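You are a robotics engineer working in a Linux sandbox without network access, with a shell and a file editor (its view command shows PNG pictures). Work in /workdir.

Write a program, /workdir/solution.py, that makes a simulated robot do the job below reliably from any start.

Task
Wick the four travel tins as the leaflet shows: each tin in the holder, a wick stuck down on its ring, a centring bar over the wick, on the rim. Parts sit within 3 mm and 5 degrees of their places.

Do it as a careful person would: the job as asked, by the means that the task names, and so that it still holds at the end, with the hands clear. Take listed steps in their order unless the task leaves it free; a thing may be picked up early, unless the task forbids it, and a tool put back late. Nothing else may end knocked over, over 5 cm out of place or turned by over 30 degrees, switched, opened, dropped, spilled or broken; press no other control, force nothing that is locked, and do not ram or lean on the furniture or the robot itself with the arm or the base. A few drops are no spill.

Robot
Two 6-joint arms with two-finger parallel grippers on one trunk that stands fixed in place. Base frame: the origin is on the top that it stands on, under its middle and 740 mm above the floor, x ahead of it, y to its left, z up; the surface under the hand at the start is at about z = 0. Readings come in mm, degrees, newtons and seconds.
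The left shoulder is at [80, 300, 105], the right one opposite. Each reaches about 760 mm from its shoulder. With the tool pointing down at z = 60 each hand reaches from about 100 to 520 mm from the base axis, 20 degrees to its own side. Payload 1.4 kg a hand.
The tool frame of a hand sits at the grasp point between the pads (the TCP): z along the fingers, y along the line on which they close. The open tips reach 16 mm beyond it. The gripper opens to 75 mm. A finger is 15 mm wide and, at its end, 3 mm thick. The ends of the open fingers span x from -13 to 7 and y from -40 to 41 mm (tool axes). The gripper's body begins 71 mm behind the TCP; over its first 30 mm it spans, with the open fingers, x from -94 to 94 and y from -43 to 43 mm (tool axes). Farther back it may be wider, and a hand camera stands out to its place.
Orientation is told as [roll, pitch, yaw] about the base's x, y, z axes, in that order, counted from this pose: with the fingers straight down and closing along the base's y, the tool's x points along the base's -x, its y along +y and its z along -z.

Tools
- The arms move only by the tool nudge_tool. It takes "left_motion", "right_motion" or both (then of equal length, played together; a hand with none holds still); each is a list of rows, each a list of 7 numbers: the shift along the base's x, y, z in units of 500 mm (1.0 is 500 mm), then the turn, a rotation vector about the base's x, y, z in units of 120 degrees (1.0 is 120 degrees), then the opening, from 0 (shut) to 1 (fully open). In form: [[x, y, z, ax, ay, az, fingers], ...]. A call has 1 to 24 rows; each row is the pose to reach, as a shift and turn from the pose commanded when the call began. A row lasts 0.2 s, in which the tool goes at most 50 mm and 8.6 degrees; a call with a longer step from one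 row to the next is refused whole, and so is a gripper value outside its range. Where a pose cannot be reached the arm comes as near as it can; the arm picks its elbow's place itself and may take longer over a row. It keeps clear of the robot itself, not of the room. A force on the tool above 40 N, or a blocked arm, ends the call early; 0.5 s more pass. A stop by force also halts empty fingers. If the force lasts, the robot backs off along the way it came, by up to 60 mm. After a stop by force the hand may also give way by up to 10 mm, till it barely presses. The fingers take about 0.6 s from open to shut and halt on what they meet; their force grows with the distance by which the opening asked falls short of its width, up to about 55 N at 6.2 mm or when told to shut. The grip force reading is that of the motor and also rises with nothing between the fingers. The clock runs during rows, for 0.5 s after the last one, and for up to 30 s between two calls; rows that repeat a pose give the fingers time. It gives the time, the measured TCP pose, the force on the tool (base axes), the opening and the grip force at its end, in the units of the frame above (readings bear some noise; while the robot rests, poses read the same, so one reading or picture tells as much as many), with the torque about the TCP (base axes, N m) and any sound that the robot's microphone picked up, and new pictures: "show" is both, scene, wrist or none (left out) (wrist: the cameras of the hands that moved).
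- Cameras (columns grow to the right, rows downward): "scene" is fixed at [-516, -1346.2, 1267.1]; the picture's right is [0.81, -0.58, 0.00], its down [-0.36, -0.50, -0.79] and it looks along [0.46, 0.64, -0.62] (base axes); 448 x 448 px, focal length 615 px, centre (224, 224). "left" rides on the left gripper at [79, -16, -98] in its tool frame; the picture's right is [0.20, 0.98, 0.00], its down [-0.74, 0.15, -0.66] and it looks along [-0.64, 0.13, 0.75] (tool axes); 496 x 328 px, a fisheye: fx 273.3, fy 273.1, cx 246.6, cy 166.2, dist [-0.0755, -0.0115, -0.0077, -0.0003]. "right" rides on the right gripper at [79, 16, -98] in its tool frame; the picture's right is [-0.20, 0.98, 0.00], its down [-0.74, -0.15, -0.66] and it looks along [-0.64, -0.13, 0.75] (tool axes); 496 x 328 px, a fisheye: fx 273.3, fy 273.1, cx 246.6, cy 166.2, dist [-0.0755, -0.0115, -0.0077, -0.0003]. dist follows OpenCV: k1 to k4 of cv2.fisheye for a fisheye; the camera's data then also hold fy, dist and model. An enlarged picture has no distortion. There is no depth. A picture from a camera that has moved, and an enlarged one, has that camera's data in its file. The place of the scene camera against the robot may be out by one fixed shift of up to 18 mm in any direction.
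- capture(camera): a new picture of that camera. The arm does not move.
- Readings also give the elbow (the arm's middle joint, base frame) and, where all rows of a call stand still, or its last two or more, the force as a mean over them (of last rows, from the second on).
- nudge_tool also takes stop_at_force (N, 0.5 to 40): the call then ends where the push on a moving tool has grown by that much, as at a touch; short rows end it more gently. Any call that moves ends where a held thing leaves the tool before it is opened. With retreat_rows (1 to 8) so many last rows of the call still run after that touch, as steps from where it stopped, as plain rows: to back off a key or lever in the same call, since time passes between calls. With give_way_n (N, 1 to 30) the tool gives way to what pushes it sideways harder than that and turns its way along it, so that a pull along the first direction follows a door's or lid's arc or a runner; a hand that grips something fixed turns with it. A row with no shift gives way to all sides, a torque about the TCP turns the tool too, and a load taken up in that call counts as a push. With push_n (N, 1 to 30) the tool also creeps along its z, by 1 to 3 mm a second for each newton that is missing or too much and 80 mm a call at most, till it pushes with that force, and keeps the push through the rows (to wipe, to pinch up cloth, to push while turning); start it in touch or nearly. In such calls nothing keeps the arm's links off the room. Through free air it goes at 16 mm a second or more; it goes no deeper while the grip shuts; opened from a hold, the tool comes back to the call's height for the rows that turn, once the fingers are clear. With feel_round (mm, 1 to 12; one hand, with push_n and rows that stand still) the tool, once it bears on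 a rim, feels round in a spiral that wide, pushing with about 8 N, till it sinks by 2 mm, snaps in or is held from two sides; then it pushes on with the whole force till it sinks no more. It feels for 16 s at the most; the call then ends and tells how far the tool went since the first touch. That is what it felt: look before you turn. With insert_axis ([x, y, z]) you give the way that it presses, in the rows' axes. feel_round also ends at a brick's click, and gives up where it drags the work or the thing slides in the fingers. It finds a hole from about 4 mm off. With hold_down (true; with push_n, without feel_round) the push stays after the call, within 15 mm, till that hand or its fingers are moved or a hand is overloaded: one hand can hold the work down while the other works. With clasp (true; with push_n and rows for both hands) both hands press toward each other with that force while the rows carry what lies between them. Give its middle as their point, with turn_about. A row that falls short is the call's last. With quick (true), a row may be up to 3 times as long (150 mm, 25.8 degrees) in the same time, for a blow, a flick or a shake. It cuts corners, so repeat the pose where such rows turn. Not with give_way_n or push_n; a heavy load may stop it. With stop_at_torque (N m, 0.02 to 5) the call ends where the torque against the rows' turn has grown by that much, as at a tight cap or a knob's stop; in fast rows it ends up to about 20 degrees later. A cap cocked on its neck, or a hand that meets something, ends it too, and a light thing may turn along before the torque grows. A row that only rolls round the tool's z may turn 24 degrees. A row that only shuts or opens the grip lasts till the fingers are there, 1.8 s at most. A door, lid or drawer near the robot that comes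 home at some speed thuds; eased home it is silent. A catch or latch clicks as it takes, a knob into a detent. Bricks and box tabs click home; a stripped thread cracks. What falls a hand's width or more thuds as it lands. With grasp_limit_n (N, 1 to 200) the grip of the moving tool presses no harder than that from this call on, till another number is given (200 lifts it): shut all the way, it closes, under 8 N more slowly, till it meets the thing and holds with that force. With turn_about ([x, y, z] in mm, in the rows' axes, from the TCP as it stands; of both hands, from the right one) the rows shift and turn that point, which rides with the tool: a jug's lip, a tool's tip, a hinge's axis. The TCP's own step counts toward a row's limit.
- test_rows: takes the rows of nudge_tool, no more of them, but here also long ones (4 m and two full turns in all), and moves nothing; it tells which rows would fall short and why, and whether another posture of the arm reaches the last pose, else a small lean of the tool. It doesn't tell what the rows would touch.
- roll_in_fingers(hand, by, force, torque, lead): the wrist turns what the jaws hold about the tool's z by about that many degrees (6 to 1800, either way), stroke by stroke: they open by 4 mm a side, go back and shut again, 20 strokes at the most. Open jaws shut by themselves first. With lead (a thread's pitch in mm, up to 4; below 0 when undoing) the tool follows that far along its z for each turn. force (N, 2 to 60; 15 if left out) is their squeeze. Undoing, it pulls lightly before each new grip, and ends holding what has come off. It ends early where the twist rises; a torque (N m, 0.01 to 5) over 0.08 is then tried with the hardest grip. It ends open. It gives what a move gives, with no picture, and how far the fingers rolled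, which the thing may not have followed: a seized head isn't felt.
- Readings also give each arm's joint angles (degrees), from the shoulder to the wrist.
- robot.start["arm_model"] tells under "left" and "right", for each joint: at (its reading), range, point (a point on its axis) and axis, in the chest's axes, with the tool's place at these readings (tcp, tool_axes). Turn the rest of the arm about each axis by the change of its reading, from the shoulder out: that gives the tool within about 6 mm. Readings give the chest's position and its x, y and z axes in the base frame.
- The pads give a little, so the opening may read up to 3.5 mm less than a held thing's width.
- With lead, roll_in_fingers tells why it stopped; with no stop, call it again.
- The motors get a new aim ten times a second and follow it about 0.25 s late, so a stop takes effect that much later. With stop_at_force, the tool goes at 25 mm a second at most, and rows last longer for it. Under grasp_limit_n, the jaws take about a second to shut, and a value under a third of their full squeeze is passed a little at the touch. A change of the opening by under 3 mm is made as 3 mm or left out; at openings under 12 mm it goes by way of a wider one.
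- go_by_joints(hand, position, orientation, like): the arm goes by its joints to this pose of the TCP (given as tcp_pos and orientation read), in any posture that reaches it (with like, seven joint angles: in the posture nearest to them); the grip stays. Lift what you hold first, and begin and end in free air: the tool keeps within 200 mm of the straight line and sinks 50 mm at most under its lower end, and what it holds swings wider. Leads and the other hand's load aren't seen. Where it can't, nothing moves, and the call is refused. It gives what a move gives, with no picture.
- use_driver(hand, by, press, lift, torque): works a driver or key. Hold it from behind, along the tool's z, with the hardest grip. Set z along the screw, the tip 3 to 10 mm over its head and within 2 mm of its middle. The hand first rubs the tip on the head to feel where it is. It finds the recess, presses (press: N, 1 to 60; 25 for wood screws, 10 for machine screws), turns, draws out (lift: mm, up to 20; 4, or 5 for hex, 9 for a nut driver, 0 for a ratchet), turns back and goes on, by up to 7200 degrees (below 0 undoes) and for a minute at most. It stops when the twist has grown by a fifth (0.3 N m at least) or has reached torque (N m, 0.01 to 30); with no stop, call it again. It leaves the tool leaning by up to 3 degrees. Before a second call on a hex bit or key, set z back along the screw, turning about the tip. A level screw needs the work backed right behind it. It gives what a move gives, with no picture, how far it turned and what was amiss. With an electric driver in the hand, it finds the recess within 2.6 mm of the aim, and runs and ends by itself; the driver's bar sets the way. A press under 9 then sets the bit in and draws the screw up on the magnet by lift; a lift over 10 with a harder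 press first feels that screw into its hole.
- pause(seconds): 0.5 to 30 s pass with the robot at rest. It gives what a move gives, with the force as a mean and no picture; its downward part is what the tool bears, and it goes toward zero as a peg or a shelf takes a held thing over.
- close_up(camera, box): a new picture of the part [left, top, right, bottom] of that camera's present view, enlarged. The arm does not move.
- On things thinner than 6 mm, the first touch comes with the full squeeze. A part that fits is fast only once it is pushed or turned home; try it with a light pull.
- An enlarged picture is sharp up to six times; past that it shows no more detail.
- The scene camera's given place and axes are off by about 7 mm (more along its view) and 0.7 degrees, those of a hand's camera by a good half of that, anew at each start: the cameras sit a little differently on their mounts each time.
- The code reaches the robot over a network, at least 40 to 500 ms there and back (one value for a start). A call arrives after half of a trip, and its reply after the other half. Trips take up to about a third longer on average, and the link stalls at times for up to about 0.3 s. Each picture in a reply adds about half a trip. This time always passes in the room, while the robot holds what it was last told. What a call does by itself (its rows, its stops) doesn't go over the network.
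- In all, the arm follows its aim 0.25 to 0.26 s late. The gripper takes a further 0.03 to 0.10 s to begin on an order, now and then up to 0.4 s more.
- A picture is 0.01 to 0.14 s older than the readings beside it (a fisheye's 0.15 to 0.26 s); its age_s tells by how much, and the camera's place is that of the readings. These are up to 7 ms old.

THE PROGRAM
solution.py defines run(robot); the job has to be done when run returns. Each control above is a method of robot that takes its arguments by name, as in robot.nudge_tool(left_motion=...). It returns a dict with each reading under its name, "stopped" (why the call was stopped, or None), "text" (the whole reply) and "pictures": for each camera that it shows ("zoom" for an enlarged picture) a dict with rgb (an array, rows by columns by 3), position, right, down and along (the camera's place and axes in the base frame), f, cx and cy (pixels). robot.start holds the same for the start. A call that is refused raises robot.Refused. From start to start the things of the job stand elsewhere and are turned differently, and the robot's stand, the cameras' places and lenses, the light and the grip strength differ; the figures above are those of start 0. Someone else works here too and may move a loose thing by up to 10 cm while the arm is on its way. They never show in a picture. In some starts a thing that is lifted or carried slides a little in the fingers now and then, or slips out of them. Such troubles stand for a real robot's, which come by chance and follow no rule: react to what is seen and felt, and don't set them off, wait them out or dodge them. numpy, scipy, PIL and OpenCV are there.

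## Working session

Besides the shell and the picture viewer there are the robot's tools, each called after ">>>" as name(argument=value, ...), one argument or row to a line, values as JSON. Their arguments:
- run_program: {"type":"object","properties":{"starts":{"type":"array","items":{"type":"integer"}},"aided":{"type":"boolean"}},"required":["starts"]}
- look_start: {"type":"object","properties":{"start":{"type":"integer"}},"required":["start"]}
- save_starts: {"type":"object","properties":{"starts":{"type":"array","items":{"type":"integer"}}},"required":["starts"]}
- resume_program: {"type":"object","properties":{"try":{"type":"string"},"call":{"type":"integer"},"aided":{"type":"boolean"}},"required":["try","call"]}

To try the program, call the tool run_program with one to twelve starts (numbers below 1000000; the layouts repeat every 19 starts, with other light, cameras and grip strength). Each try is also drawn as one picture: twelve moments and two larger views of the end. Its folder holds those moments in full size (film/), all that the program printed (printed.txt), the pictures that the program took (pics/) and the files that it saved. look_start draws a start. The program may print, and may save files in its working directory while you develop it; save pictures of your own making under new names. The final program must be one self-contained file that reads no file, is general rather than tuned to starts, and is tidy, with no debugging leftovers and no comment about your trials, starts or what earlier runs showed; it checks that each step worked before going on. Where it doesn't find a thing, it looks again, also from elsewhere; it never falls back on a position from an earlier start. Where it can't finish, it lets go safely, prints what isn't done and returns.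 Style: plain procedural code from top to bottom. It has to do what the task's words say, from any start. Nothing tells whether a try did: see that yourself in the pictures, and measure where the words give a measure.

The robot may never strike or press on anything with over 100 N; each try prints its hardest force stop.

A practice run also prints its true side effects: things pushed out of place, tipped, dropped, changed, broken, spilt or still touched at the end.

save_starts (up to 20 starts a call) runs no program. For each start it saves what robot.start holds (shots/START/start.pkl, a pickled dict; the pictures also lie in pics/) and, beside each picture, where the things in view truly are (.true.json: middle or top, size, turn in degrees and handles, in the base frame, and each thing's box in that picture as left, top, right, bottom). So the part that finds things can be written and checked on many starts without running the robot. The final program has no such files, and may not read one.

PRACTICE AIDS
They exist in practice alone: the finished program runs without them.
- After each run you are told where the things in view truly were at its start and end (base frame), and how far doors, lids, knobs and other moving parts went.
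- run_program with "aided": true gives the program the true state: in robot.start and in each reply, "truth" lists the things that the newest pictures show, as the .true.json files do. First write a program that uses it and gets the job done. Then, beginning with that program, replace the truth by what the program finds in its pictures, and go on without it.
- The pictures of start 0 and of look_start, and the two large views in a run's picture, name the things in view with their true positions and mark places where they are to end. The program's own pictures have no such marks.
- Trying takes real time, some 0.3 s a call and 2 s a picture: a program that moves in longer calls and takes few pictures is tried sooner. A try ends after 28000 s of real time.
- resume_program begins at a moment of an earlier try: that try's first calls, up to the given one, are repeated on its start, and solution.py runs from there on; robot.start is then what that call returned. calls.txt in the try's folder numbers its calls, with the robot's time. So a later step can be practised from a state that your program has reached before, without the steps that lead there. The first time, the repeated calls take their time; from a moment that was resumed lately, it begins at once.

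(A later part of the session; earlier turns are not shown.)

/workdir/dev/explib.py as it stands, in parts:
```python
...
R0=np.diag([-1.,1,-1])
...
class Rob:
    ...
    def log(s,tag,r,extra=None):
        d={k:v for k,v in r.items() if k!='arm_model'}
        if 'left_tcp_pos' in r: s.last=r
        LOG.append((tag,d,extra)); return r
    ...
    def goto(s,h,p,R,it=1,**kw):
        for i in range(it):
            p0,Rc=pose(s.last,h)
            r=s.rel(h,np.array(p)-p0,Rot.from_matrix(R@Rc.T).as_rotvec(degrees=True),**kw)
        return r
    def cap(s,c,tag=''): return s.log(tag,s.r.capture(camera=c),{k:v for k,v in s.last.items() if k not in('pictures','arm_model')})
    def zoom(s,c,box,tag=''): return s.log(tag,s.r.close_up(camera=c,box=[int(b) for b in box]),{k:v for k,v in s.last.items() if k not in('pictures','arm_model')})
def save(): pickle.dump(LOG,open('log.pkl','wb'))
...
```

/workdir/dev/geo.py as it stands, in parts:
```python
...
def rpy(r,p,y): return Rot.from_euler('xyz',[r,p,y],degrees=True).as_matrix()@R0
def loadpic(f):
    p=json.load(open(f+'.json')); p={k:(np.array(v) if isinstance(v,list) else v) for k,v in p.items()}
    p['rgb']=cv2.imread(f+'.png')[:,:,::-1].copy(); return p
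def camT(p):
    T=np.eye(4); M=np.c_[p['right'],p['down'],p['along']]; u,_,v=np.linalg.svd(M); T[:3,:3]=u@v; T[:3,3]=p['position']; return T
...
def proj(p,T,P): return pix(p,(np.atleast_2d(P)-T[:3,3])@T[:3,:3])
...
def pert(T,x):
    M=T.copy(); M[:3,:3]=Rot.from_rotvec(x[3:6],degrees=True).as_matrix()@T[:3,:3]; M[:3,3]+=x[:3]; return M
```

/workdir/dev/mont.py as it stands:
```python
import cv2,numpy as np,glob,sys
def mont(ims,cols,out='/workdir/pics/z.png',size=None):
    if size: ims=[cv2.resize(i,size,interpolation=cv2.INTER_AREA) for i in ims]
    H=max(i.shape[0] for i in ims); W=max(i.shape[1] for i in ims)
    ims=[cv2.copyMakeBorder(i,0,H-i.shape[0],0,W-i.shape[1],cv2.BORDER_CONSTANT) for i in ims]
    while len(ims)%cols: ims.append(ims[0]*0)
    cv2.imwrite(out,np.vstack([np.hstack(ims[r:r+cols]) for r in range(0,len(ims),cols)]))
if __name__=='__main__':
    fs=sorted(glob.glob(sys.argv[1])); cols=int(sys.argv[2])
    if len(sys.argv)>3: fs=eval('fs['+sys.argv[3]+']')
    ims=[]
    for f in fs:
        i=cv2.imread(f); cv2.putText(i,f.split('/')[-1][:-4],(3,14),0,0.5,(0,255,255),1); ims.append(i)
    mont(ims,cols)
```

```bash
cd /workdir/dev; cat >> geo.py <<'E'
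from scipy.ndimage import map_coordinates, gaussian_filter
def circle(c,r,n=48):
    a=(np.arange(n)+.5)*2*np.pi/n
    return np.c_[c[0]+r*np.cos(a),c[1]+r*np.sin(a),np.full(n,c[2])], np.c_[-np.sin(a),np.cos(a),0*a]
def seg(a,b,n):
    a=np.array(a,float);b=np.array(b,float); t=(np.arange(n)+.5)/n
    return a+t[:,None]*(b-a), np.tile((b-a)/np.linalg.norm(b-a),(n,1))
def join(L): return np.vstack([l[0] for l in L]),np.vstack([l[1] for l in L])
def search(p,T,P,Tn,rng,mask=None):
    img=p.setdefault('g',gaussian_filter(np.log(p['rgb'].astype(np.float32)+12),(0.7,0.7,0)))
    u=proj(p,T,P); t=proj(p,T,P+Tn*.1)-u; t/=np.linalg.norm(t,axis=1)[:,None]; n=np.c_[t[:,1],-t[:,0]]
    s=np.arange(-rng-1,rng+1.01,.25)
    H,W=img.shape[:2]
    prof=0
    for k in (-1.5,0,1.5):
        q=u[:,None]+n[:,None]*s[None,:,None]+t[:,None]*k-0.5
        prof=prof+np.stack([map_coordinates(img[...,c],[q[...,1],q[...,0]],order=1) for c in range(3)],-1)/3
    g=np.linalg.norm(prof[:,8:]-prof[:,:-8],axis=-1); s=s[4:-4]
    i=(g*np.exp(-.5*(s/rng)**2)).argmax(1)
    st=g[np.arange(len(i)),i]
    ok=(u[:,0]>rng+2)&(u[:,0]<W-rng-2)&(u[:,1]>rng+2)&(u[:,1]<H-rng-2)&(st>.06)&(((P-T[:3,3])@T[:3,2])>10)
    if mask is not None: ok&=mask[np.clip(u[:,1],0,H-1).astype(int),np.clip(u[:,0],0,W-1).astype(int)]
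    return u+n*s[i][:,None],n,ok
def draw(p,T,P,sc=2,col=(255,0,255),im=None):
    if im is None: im=cv2.resize(p['rgb'][:,:,::-1],None,fx=sc,fy=sc,interpolation=cv2.INTER_CUBIC)
    for q in proj(p,T,P):
        if np.all(np.abs(q)<3000): cv2.circle(im,(int((q[0]*sc-.5)*16),int((q[1]*sc-.5)*16)),16,col,-1,cv2.LINE_AA,4)
    return im
E
cat > m2.py <<'E'
from geo import *
from mont import mont
D='../runs/005_start4/pics/'
PS=[loadpic(D+'%03d_zoom'%i) for i in (1,2,3,4,5,7)]
T=np.load('Tscene4.npy')
names='cx cy L W H r sp sx sy sr floor tx ty'.split()
x0=np.array([319.5,-174.6,195,45,15,30,90,33,183,3.8,5,213,-37])
def model(x):
    cx,cy,L,W,H,r,sp,sx,sy,sr,fl,tx,ty=x
    M=[seg((cx-W,cy-L,H),(cx-W,cy+L,H),100),seg((cx+W,cy-L,H),(cx+W,cy+L,H),100),seg((cx-W,cy-L,H),(cx+W,cy-L,H),30),seg((cx-W,cy+L,H),(cx+W,cy+L,H),30),seg((cx-W,cy-L,0),(cx-W,cy+L,0),100)]
    M+=[circle((cx,cy+sp*k,H),r,80) for k in(-1.5,-.5,.5,1.5)]
    for k in(-1.5,-.5,.5,1.5):
        a,b=circle((cx,cy+sp*k,fl),r,80); m=(b@[.65,.76,0])>.4; M.append((a[m],b[m]))
    M+=[circle((cx+a*sx,cy+b*sy,H+.3),sr,16) for a in(-1,1) for b in (-1,1)]
    M+=[circle((tx,ty,38),28.7,80)]
    return join(M)
x=np.r_[x0,np.zeros(6)]
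for rng in (5,4,3,2,2):
    P,Tn=model(x[:13]); O=[search(p,pert(T,x[13:]),P,Tn,rng) for p in PS]
    def res(x):
        P,_=model(x[:13]); return np.r_[np.concatenate([((proj(p,pert(T,x[13:]),P)-o[0])*o[1]).sum(1)[o[2]] for p,o in zip(PS,O)]),x[13:16]/1,x[16:]/.03,(x[6]-90)*100]
    s=least_squares(res,x,loss='cauchy',f_scale=.5); x=s.x
    print(dict(zip(names,x.round(2).tolist())),x[13:].round(2),np.median(abs(s.fun)))
mont([draw(p,pert(T,x[13:]),model(x[:13])[0],1.5) for p in PS],3)
E
python3 m2.py
```

```text
{'cx': 311.37, 'cy': -168.49, 'L': 193.39, 'W': 44.55, 'H': 15.1, 'r': 29.35, 'sp': 89.28, 'sx': 31.74, 'sy': 180.59, 'sr': 3.76, 'floor': 5.56, 'tx': 204.96, 'ty': -31.37} [ 0.   -0.   -2.87  0.15  0.28  0.02] 0.15526405983170055
{'cx': 310.84, 'cy': -168.08, 'L': 193.19, 'W': 44.52, 'H': 15.07, 'r': 29.32, 'sp': 89.19, 'sx': 31.66, 'sy': 180.36, 'sr': 3.85, 'floor': 5.55, 'tx': 204.42, 'ty': -31.02} [-0.    0.   -4.07  0.14  0.27  0.01] 0.1348609317605734
{'cx': 310.74, 'cy': -167.98, 'L': 193.16, 'W': 44.5, 'H': 15.07, 'r': 29.31, 'sp': 89.17, 'sx': 31.65, 'sy': 180.34, 'sr': 3.86, 'floor': 5.57, 'tx': 204.35, 'ty': -30.94} [-0.   -0.   -4.25  0.14  0.27  0.01] 0.07315852443204277
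{'cx': 310.73, 'cy': -168.0, 'L': 193.16, 'W': 44.5, 'H': 15.07, 'r': 29.31, 'sp': 89.18, 'sx': 31.66, 'sy': 180.35, 'sr': 3.86, 'floor': 5.58, 'tx': 204.33, 'ty': -30.96} [ 0.    0.   -4.22  0.14  0.27  0.01] 0.014638308292242008
{'cx': 310.66, 'cy': -167.98, 'L': 193.15, 'W': 44.49, 'H': 15.08, 'r': 29.31, 'sp': 89.17, 'sx': 31.66, 'sy': 180.34, 'sr': 3.86, 'floor': 5.58, 'tx': 204.28, 'ty': -30.95} [-0.    0.   -4.23  0.14  0.27  0.01] 0.0094676300294514
```

View /workdir/pics/z.png

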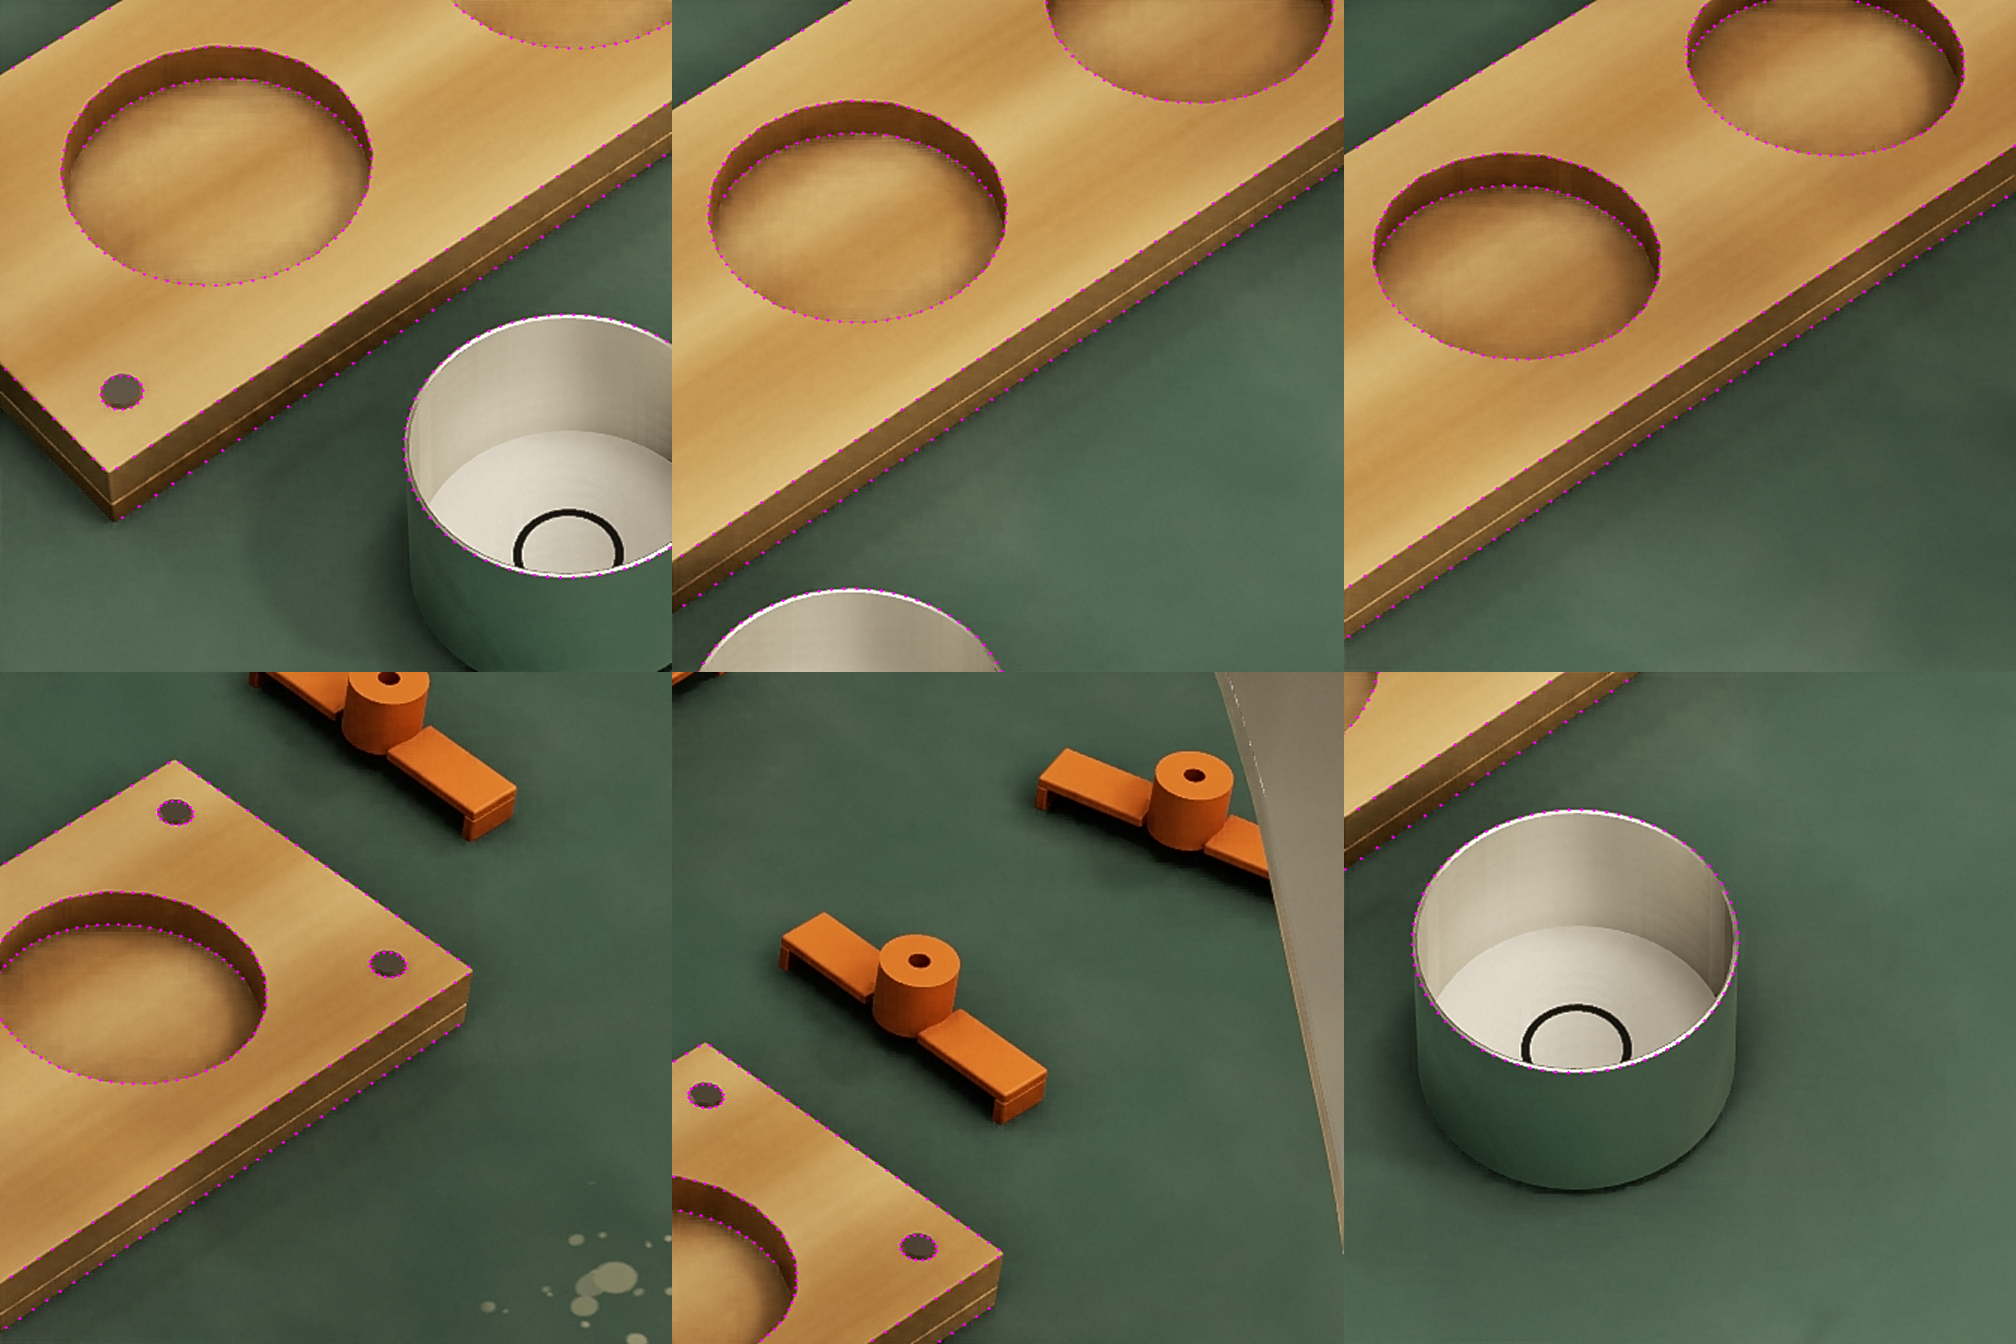

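```bash
cd /workdir/dev; cat > m3.py <<'E'
from geo import *
from mont import mont
import sys
L=pickle.load(open('../runs/003_start4/log.pkl','rb'))
cx,cy,H=320,-175,16
M=[seg((cx-45,cy-195,H),(cx-45,cy+195,H),60),seg((cx+45,cy-195,H),(cx+45,cy+195,H),60),seg((cx-45,cy-195,H),(cx+45,cy-195,H),20),seg((cx-45,cy+195,H),(cx+45,cy+195,H),20)]
M+=[circle((cx,cy+90*k,H),29.6,40) for k in(-1.5,-.5,.5,1.5)]
M+=[circle((cx+a*32,cy+b*182,H+.3),3.9,8) for a in(-1,1) for b in (-1,1)]
P,Tn=join(M)
ims=[]; x=np.zeros(6)
for tag,r,st in L:
    if tag not in('view','fing'): continue
    p=r['pictures']['right']; T0=camT(p)
    mask=cv2.erode((p['rgb'].max(2)>50).astype(np.uint8),np.ones((9,9)))>0
    x=np.zeros(6)
    for rng in (16,12,8,6,4,3,2,2):
        o=search(p,pert(T0,x),P,Tn,rng,mask)
        def res(x): return np.r_[((proj(p,pert(T0,x),P)-o[0])*o[1]).sum(1)[o[2]],x[:3]/30,x[3:]/6]
        s=least_squares(res,x,loss='cauchy',f_scale=rng/6); x=s.x
    T=pert(T0,x)
    tcp=np.array(st['right_tcp_pos']); tt=(T@np.linalg.inv(T0)@np.r_[tcp,1])[:3]
    print(st['right_tcp_pos'],st['right_orientation'],'cam',x.round(2),'tcp',(tt-tcp).round(2),np.median(abs(s.fun)).round(2))
    ims.append(draw(p,T,P,1.3))
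mont(ims[:12],3)
E
python3 m3.py
```

```text
[299.8, -249.5, 130.2] [-0.2, 0.1, -0.1] cam [ 9.88  4.06  6.51  1.47  2.67 -5.41] tcp [ 3.39 -0.46  2.51] 0.25
[300.4, -160.0, 110.7] [-0.2, -0.2, -0.4] cam [10.09  2.19  5.44  0.61  2.87 -5.41] tcp [ 3.14 -3.89  1.44] 0.25
[299.7, -160.1, 59.4] [0.0, 0.1, 0.2] cam [ 8.42  1.81  5.34  0.52  2.64 -5.31] tcp [ 2.04 -4.28  1.7 ] 0.25
[300.0, -70.2, 109.3] [0.1, -0.3, -0.1] cam [10.16  1.86  4.01 -0.35  3.13 -5.2 ] tcp [ 2.86 -5.62  0.  ] 0.24
[250.2, -160.6, 150.6] [-0.1, 0.2, 0.1] cam [ 9.12  2.98  6.1   0.32  2.98 -5.2 ] tcp [ 2.11 -3.24  2.12] 0.24
[279.8, -160.5, 148.9] [0.2, 8.4, -0.2] cam [13.69  3.88  6.09 -0.06  3.13 -5.38] tcp [ 5.85 -1.85  2.83] 0.25
[300.5, -159.5, 119.8] [0.2, 0.0, 45.0] cam [ 2.74  3.48  4.88  0.12  3.59 -5.44] tcp [ 0.34 -2.57  0.83] 0.25
[299.8, -158.8, 119.6] [0.1, 0.2, 90.2] cam [-4.27 -3.82  0.23 -0.08  3.47 -5.46] tcp [-2.89 -5.52 -0.88] 0.24
[300.1, -160.1, 120.8] [0.0, -0.3, -0.2] cam [ 9.79  2.83  5.77  0.63  2.97 -5.19] tcp [ 2.85 -2.94  1.64] 0.25
[299.9, -159.3, 120.6] [0.0, 0.0, -45.1] cam [16.63 -3.15  4.42  0.6   3.2  -5.11] tcp [ 5.01 -5.51  1.58] 0.25
[308.9, -151.9, 106.9] [0.1, 0.0, 0.2] cam [10.4   2.25  5.75  0.51  3.12 -5.31] tcp [ 3.15 -3.85  1.48] 0.25
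[309.2, -151.4, 107.2] [0.2, -0.1, 0.2] cam [10.28  2.31  5.7   0.49  3.08 -5.3 ] tcp [ 3.12 -3.81  1.48] 0.25
[308.3, -151.6, 107.0] [0.1, 0.0, 0.2] cam [10.14  1.9   5.89  0.5   3.08 -5.34] tcp [ 2.96 -4.26  1.66] 0.24
[308.3, -151.7, 107.0] [0.1, 0.0, 0.2] cam [10.17  2.04  5.94  0.49  3.12 -5.34] tcp [ 2.93 -4.1   1.68] 0.25
```

View /workdir/pics/z.png

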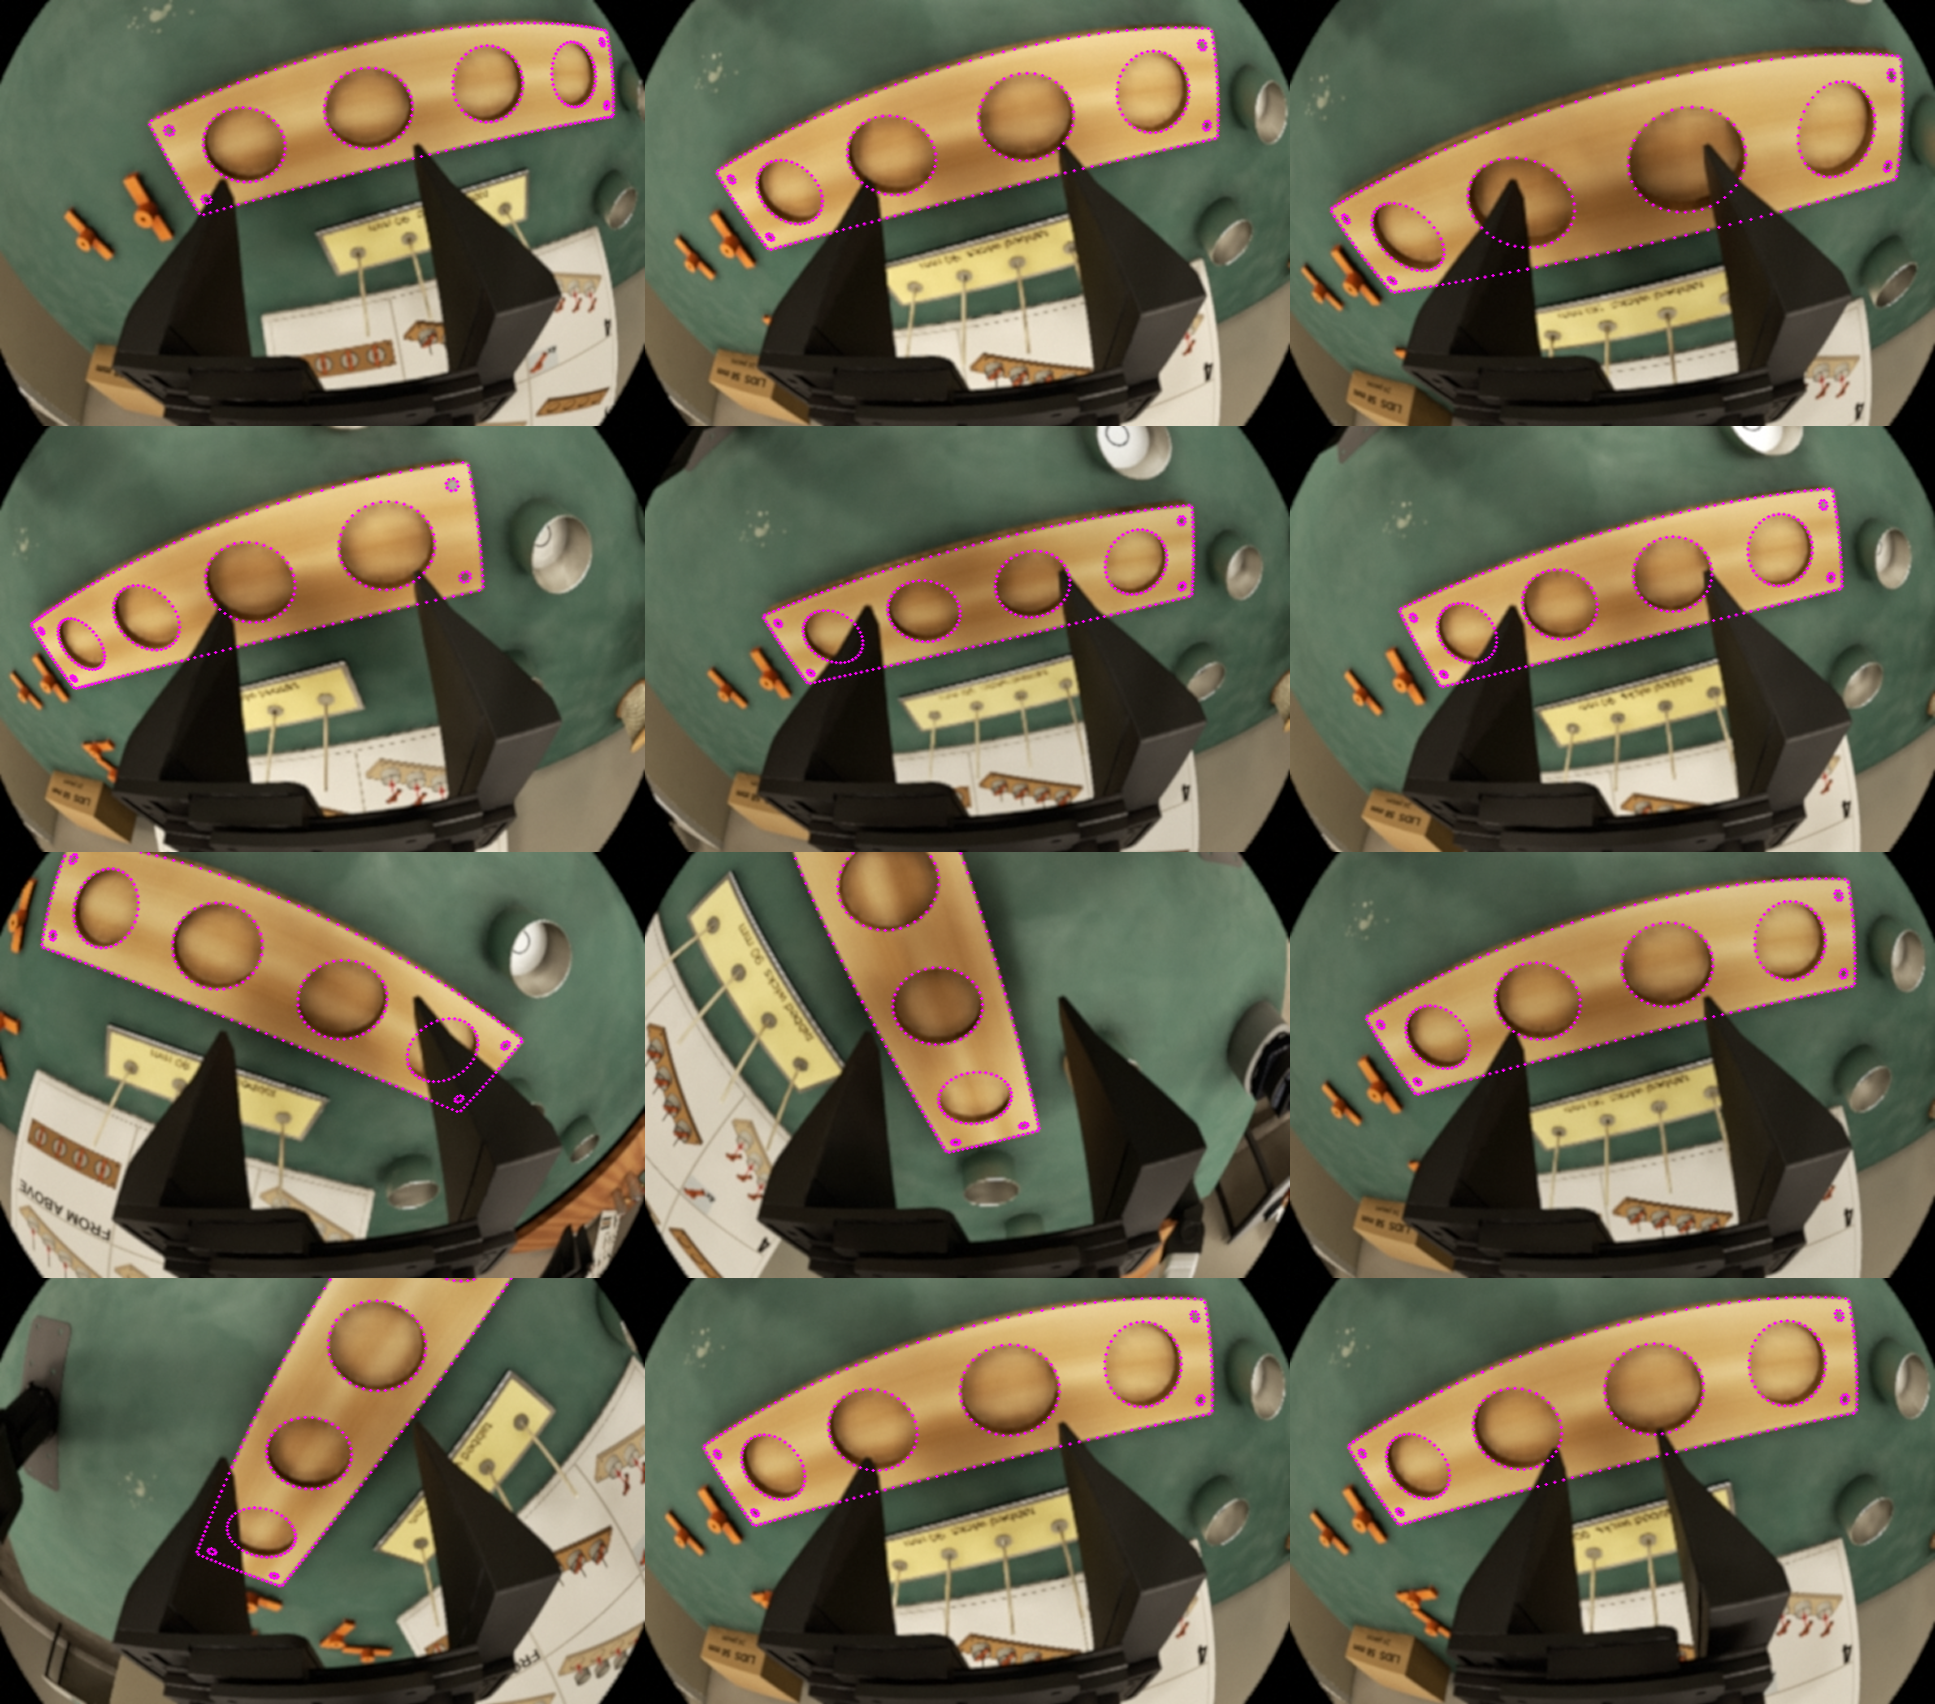

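```bash
cd /workdir/dev; cat > truth.py <<'E'
import json,pickle,numpy as np
def truth(i):
    T={}
    for c in ('scene','left','right'):
        for t in json.load(open(f'/workdir/shots/{i}/pics/000_{c}.true.json'))['things']:
            T[(t['name'],tuple(t['centre']))]=t
    return list(T.values())
def start(i): return pickle.load(open(f'/workdir/shots/{i}/start.pkl','rb'))
if __name__=='__main__':
  for i in range(19):
    T=truth(i); g=lambda n:[(int(t['centre'][0]),int(t['centre'][1])) for t in T if t['name']==n]
    print(i,'cart',g('lid carton'),'leaf',g('leaflet'),'plate',g('wick plate'),[t['yaw'] for t in T if t['name']=='wick plate'],'\n    tins',g('travel tin'),'bars',g('centring bar'))
E
python3 truth.py
cat > kin.py <<'E'
from geo import *
class Kin:
    def __init__(s,st,h):
        m=st['arm_model'][h]; idx=[0,1,3,4,5,6]; s.idx=idx
        s.at=np.array(m['at'])[idx]; s.rng=np.array(m['range'])[idx]
        c=np.array([0,0,105.])
        s.pt=np.array(m['point'])[idx]+c; s.ax=np.array(m['axis'])[idx]; s.ax/=np.linalg.norm(s.ax,axis=1)[:,None]
        s.T=np.eye(4); u,_,v=np.linalg.svd(np.array(m['tool_axes']).T); s.T[:3,:3]=u@v; s.T[:3,3]=m['tcp']+c
    def fk(s,q):
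        M=np.eye(4); A=[];Pp=[]
        for i in range(6):
            A.append(M[:3,:3]@s.ax[i]); Pp.append(M[:3,:3]@s.pt[i]+M[:3,3])
            R=cv2.Rodrigues(s.ax[i]*np.radians(q[i]-s.at[i]))[0]; E=np.eye(4); E[:3,:3]=R; E[:3,3]=s.pt[i]-R@s.pt[i]; M=M@E
        return M@s.T,np.array(A),np.array(Pp)
    def ik(s,p,R,q=None):
        q=s.at.copy() if q is None else q.copy()
        for it in range(40):
            T,A,Pp=s.fk(q); e=np.r_[p-T[:3,3],200*cv2.Rodrigues(R@T[:3,:3].T)[0].ravel()]
            if np.linalg.norm(e)<.05: break
            J=np.vstack([np.cross(A,T[:3,3]-Pp).T,200*A.T]); d=np.degrees(np.linalg.solve(J.T@J+10*np.eye(6),J.T@e)); q+=d*min(1,25/abs(d).max()); q[2]=max(q[2],8)
        return q,np.linalg.norm(e)
if __name__=='__main__':
    from truth import start
    st=start(4); k=Kin(st,'right')
    for rel in (0,90):
      print('yaw rel',rel)
      for r in (120,160,200,260,320,360,400,440,480,520,560):
        out=[]
        for z in (20,45,80,110,140,170):
            ok=[]
            for t in range(-10,60,2):
                q,e=k.ik(np.array([60+r,-300,z]),Rot.from_euler('y',-t,degrees=True).as_matrix()@rpy(0,0,rel))
                if e<.1 and np.all(q>k.rng[:,0]+3) and np.all(q<k.rng[:,1]-3) and q[2]>15: ok.append(t)
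            out.append((min(ok),max(ok)) if ok else None)
        print(r,out)
E
python3 kin.py
```

```text
0 cart [(630, -655)] leaf [(585, -175)] plate [(438, -166)] [-88.0] 
    tins [(214, 223), (413, 194), (340, 74), (149, -71)] bars [(459, -623), (238, -425), (336, -545), (397, -415)]
1 cart [(630, -555)] leaf [(619, -75)] plate [(456, -55)] [-98.0] 
    tins [(203, -156), (443, 111), (218, 61), (402, 245)] bars [(419, -464), (446, -230), (217, -370), (360, -341)]
2 cart [(630, -655)] leaf [(619, -175)] plate [(463, -174)] [-85.0] 
    tins [(142, -25), (443, 40), (362, 157), (534, 152)] bars [(439, -406), (458, -318), (415, -572)]
3 cart [(630, -655)] leaf [(619, -175)] plate [(445, -179)] [-107.0] 
    tins [(349, 197), (126, -88), (327, 79), (243, 105)] bars [(454, -626), (465, -442), (225, -546), (310, -598)]
4 cart [(630, -655)] leaf [(619, -175)] plate [(445, -188)] [-87.0] 
    tins [(325, 254), (471, 48), (337, 78), (213, -37)] bars [(349, -421), (538, -472), (475, -449), (352, -519)]
5 cart [(630, -655)] leaf [(619, -175)] plate [(461, -103)] [-81.0] 
    tins [(507, 197), (427, 106), (314, 166), (212, -8)] bars [(356, -536), (421, -677), (281, -639), (440, -403)]
6 cart [(630, -655)] leaf [(619, -175)] plate [(457, -183)] [-97.0] 
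    tins [(336, 178), (557, 160), (452, 1), (204, -19)] bars [(352, -635), (251, -643), (337, -465), (508, -525)]
7 cart [(630, -655)] leaf [(619, -175)] plate [(463, -167)] [-91.0] 
    tins [(197, -82), (407, 151), (415, 50), (410, 261)] bars [(487, -450), (351, -430), (405, -531), (171, -208)]
8 cart [(630, -655)] leaf [(612, -156)] plate [(459, -215)] [-89.0] 
    tins [(137, -59), (378, 87), (507, 210), (233, 81)] bars [(445, -412), (399, -277), (283, -423), (184, -526)]
9 cart [(630, -655)] leaf [(611, -181)] plate [(439, -164)] [-82.0] 
    tins [(183, -130), (174, 213), (204, 68), (313, 210)] bars [(271, -563), (423, -490), (437, -362), (178, -268)]
10 cart [(530, -355)] leaf [(519, 125)] plate [(370, 57)] [-87.0] 
    tins [(143, 488), (3, 136), (345, 293), (288, 498)] bars [(111, 111), (344, -223), (295, 165), (356, -131)]
11 cart [(630, -655)] leaf [(619, -175)] plate [(451, -127)] [-101.0] 
    tins [(136, 73), (557, 113), (360, 175), (240, 57)] bars [(339, -458), (222, -436), (434, -312), (364, -579)]
12 cart [(630, -655)] leaf [(618, -194)] plate [(431, -251)] [-99.0] 
    tins [(165, -90), (277, 123), (427, 67), (288, 242)] bars [(244, -482), (331, -552), (213, -211), (557, -468)]
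13 cart [] leaf [(616, -291)] plate [(456, -326)] [-93.0] 
    tins [(180, -175), (202, -76), (224, 132), (434, 95)] bars [(467, -485), (311, -577), (113, -445), (240, -691)]
14 cart [(630, -655)] leaf [(613, -192)] plate [(434, -160)] [-102.0] 
    tins [(525, 177), (347, 184), (134, -54), (446, 17)] bars [(206, -150), (493, -484), (234, -417), (300, -577)]
15 cart [(630, -655)] leaf [(615, -183)] plate [(464, -124)] [-89.0] 
    tins [(179, 20), (289, 97), (311, 247), (450, 47)] bars [(404, -396), (173, -269), (515, -536), (361, -476)]
16 cart [(630, -655)] leaf [(601, -60)] plate [(419, -96)] [-90.0] 
    tins [(203, -185), (349, 119), (240, 214), (326, 264)] bars [(431, -298), (377, -505), (277, -669), (500, -537)]
17 cart [(630, -655)] leaf [(602, -147)] plate [(438, -113)] [-86.0] 
    tins [(293, 99), (211, 222), (185, -76), (409, 134)] bars [(377, -505), (442, -580), (612, -412), (383, -378)]
18 cart [(630, -655)] leaf [(615, -177)] plate [(447, -275)] [-100.0] 
    tins [(309, 90), (205, -92), (130, 64), (439, 89)] bars [(515, -545), (403, -567), (204, -187), (580, -454)]
yaw rel 0
120 [(-10, 42), (-10, 44), (-10, 48), (-10, 52), (-2, 58), (12, 58)]
160 [(-10, 50), (-10, 54), (-10, 56), (-10, 58), (-6, 58), (6, 58)]
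200 [(-10, 52), (-10, 58), (-10, 58), (-10, 58), (-8, 58), (2, 58)]
260 [(-10, 58), (-10, 58), (-10, 58), (-10, 58), (-6, 58), (2, 58)]
320 [(-10, 58), (-10, 58), (-10, 58), (-6, 58), (0, 58), (6, 58)]
360 [(-10, 58), (-10, 58), (-8, 58), (-2, 58), (2, 58), (8, 58)]
400 [(-10, 58), (-6, 58), (-2, 58), (2, 58), (8, 58), (12, 58)]
440 [(-4, 58), (0, 58), (4, 58), (8, 58), (12, 58), (16, 58)]
480 [(4, 58), (6, 58), (10, 58), (14, 58), (18, 58), (22, 58)]
520 [(14, 58), (16, 58), (18, 58), (22, 58), (26, 58), (30, 58)]
560 [(22, 58), (24, 58), (28, 58), (30, 58), (34, 58), (38, 58)]
yaw rel 90
120 [(-10, 52), (-10, 58), (-10, 48), (-8, 42), (8, 38), (22, 32)]
160 [(-10, 42), (-10, 54), (-10, 58), (-10, 58), (-2, 58), (10, 58)]
200 [(-10, 42), (-10, 50), (-10, 58), (-10, 58), (-4, 58), (4, 58)]
260 [(-10, 48), (-10, 54), (-10, 58), (-10, 58), (-6, 58), (2, 58)]
320 [(-10, 58), (-10, 58), (-10, 58), (-10, 58), (-4, 58), (2, 58)]
360 [(-10, 58), (-10, 58), (-10, 58), (-6, 58), (0, 58), (4, 58)]
400 [(-10, 58), (-10, 58), (-6, 58), (-2, 58), (2, 58), (8, 58)]
440 [(-10, 58), (-6, 58), (-2, 58), (2, 58), (6, 58), (10, 58)]
480 [(-4, 58), (0, 58), (4, 58), (6, 58), (10, 58), (14, 58)]
520 [(4, 58), (6, 58), (10, 58), (12, 58), (16, 58), (20, 58)]
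560 [(12, 58), (14, 58), (18, 58), (20, 58), (24, 58), (28, 58)]
```

```bash
cd /workdir; python3 -c "
import sys; sys.path.insert(0,'dev')
from mont import *
ims=[]
for i in range(19):
    for c in ('left','right'):
        im=cv2.resize(cv2.imread(f'shots/{i}/pics/000_{c}.png'),(330,218),interpolation=cv2.INTER_AREA); cv2.putText(im,f'{i}',(3,14),0,0.5,(0,255,255),1); ims.append(im)
mont(ims,6)
"
```

```text
(no output)
```

View /workdir/pics/z.png

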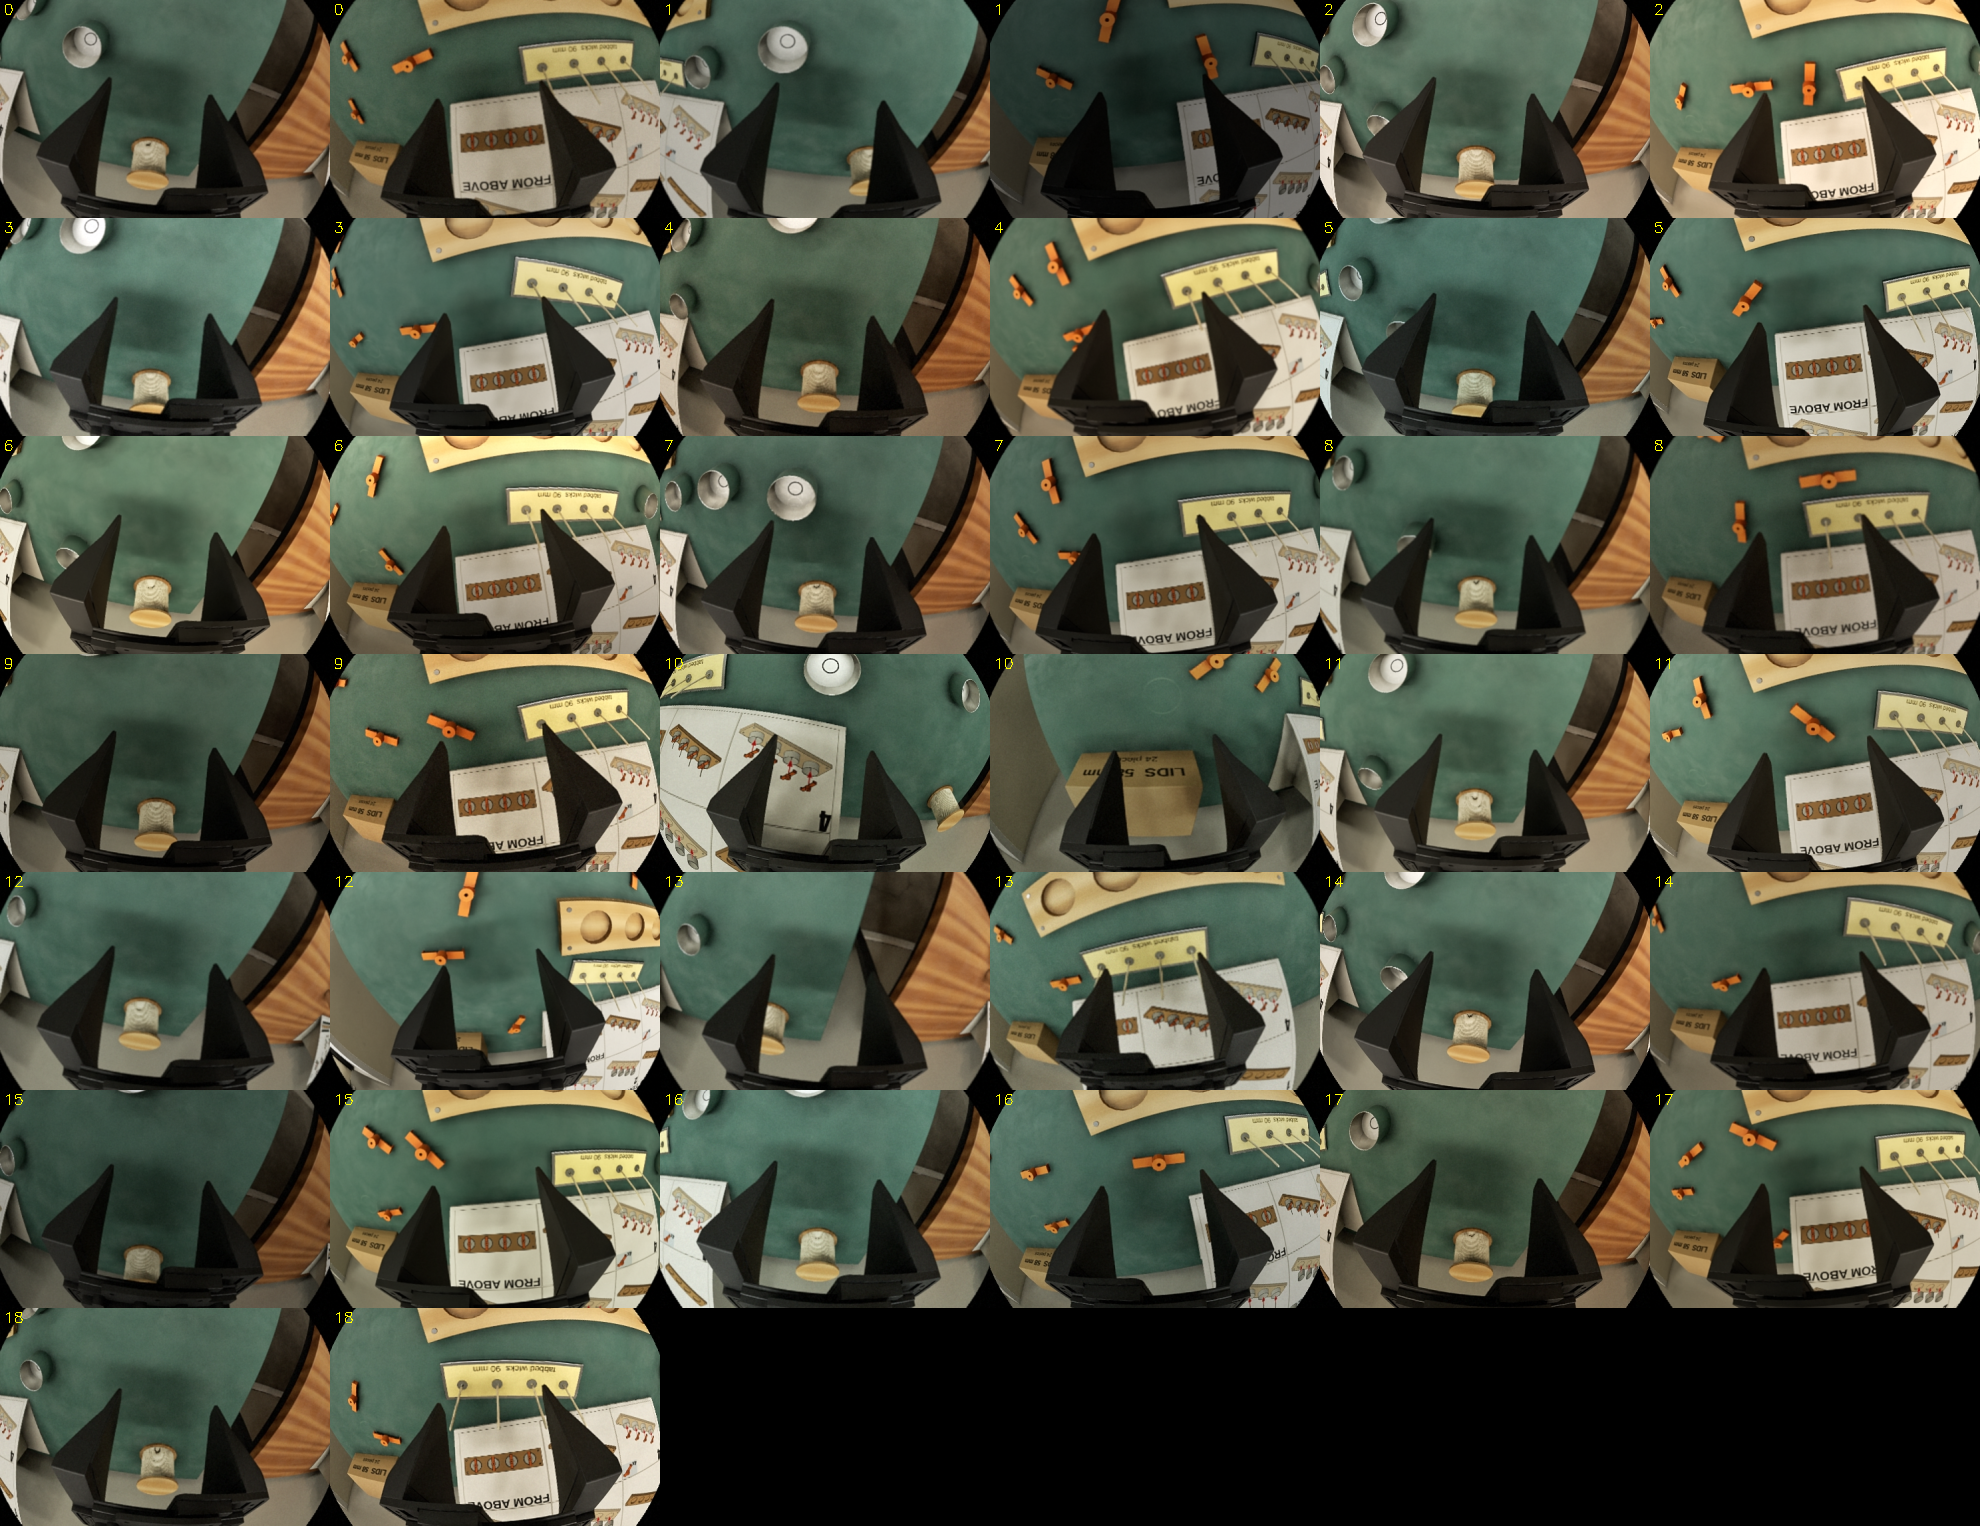

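```bash
cd /workdir/dev; sed -n '/^class Kin/,/^if __name__/p' kin.py | sed '$d' > kinpart.py; cat > e3.py <<'E'
def tool(yaw,tilt): return Rot.from_euler('z',yaw,degrees=True).as_matrix()@Rot.from_euler('y',-tilt,degrees=True).as_matrix()@R0
def run(robot):
    b=Rob(robot); st=robot.start
    cart=[t for t in st['truth'] if t['name']=='lid carton'][0]['centre']
    hx,hy=cart[0]-310,cart[1]+480
    rng=np.random.default_rng(1)
    try:
        for h,sg in (('right',-1),('left',1)):
            b.goto(h,[280,sg*330,170],tool(0,10))
        for h,sg in (('right',-1),('left',1)):
            k=Kin(st,h); n=0; prev=None
            b.zoom(h,[150,60,350,200],'tips')
            while n<26:
                p=np.array([hx+rng.uniform(-100,60),hy+rng.uniform(-220,260),rng.uniform(125,200)])
                if p[1]*sg<-130: continue
                a=np.degrees(np.arctan2(p[1]-sg*300,p[0]-60)); yaw=a*.5+rng.uniform(-60,60); tilt=rng.uniform(-5,25)
                if abs(a)>80 or p[0]<170: continue
                R=tool(yaw,tilt); q,e=k.ik(p,R)
                if e>.1 or np.any(q<k.rng[:,0]+4) or np.any(q>k.rng[:,1]-4) or q[2]<20: continue
                cam=p+R@[79,0,-98]; ax=R@[-.64,0,.75]; hit=cam+ax*(-cam[2]/ax[2])
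                if abs(hit[0]-hx-40)>90 or abs(hit[1]-hy)>200: continue
                b.goto(h,p,R,it=2); b.cap(h,'view'); n+=1
                if n%5==0:
                    for d in ([2,0,0],[-4,0,0],[2,2,0],[0,-4,0]):
                        b.rel(h,d); b.cap(h,'view')
            b.goto(h,[280,sg*330,170],tool(0,10))
    finally:
        save()
E
cat explib.py kinpart.py e3.py > ../solution.py
```

```text
(no output)
```

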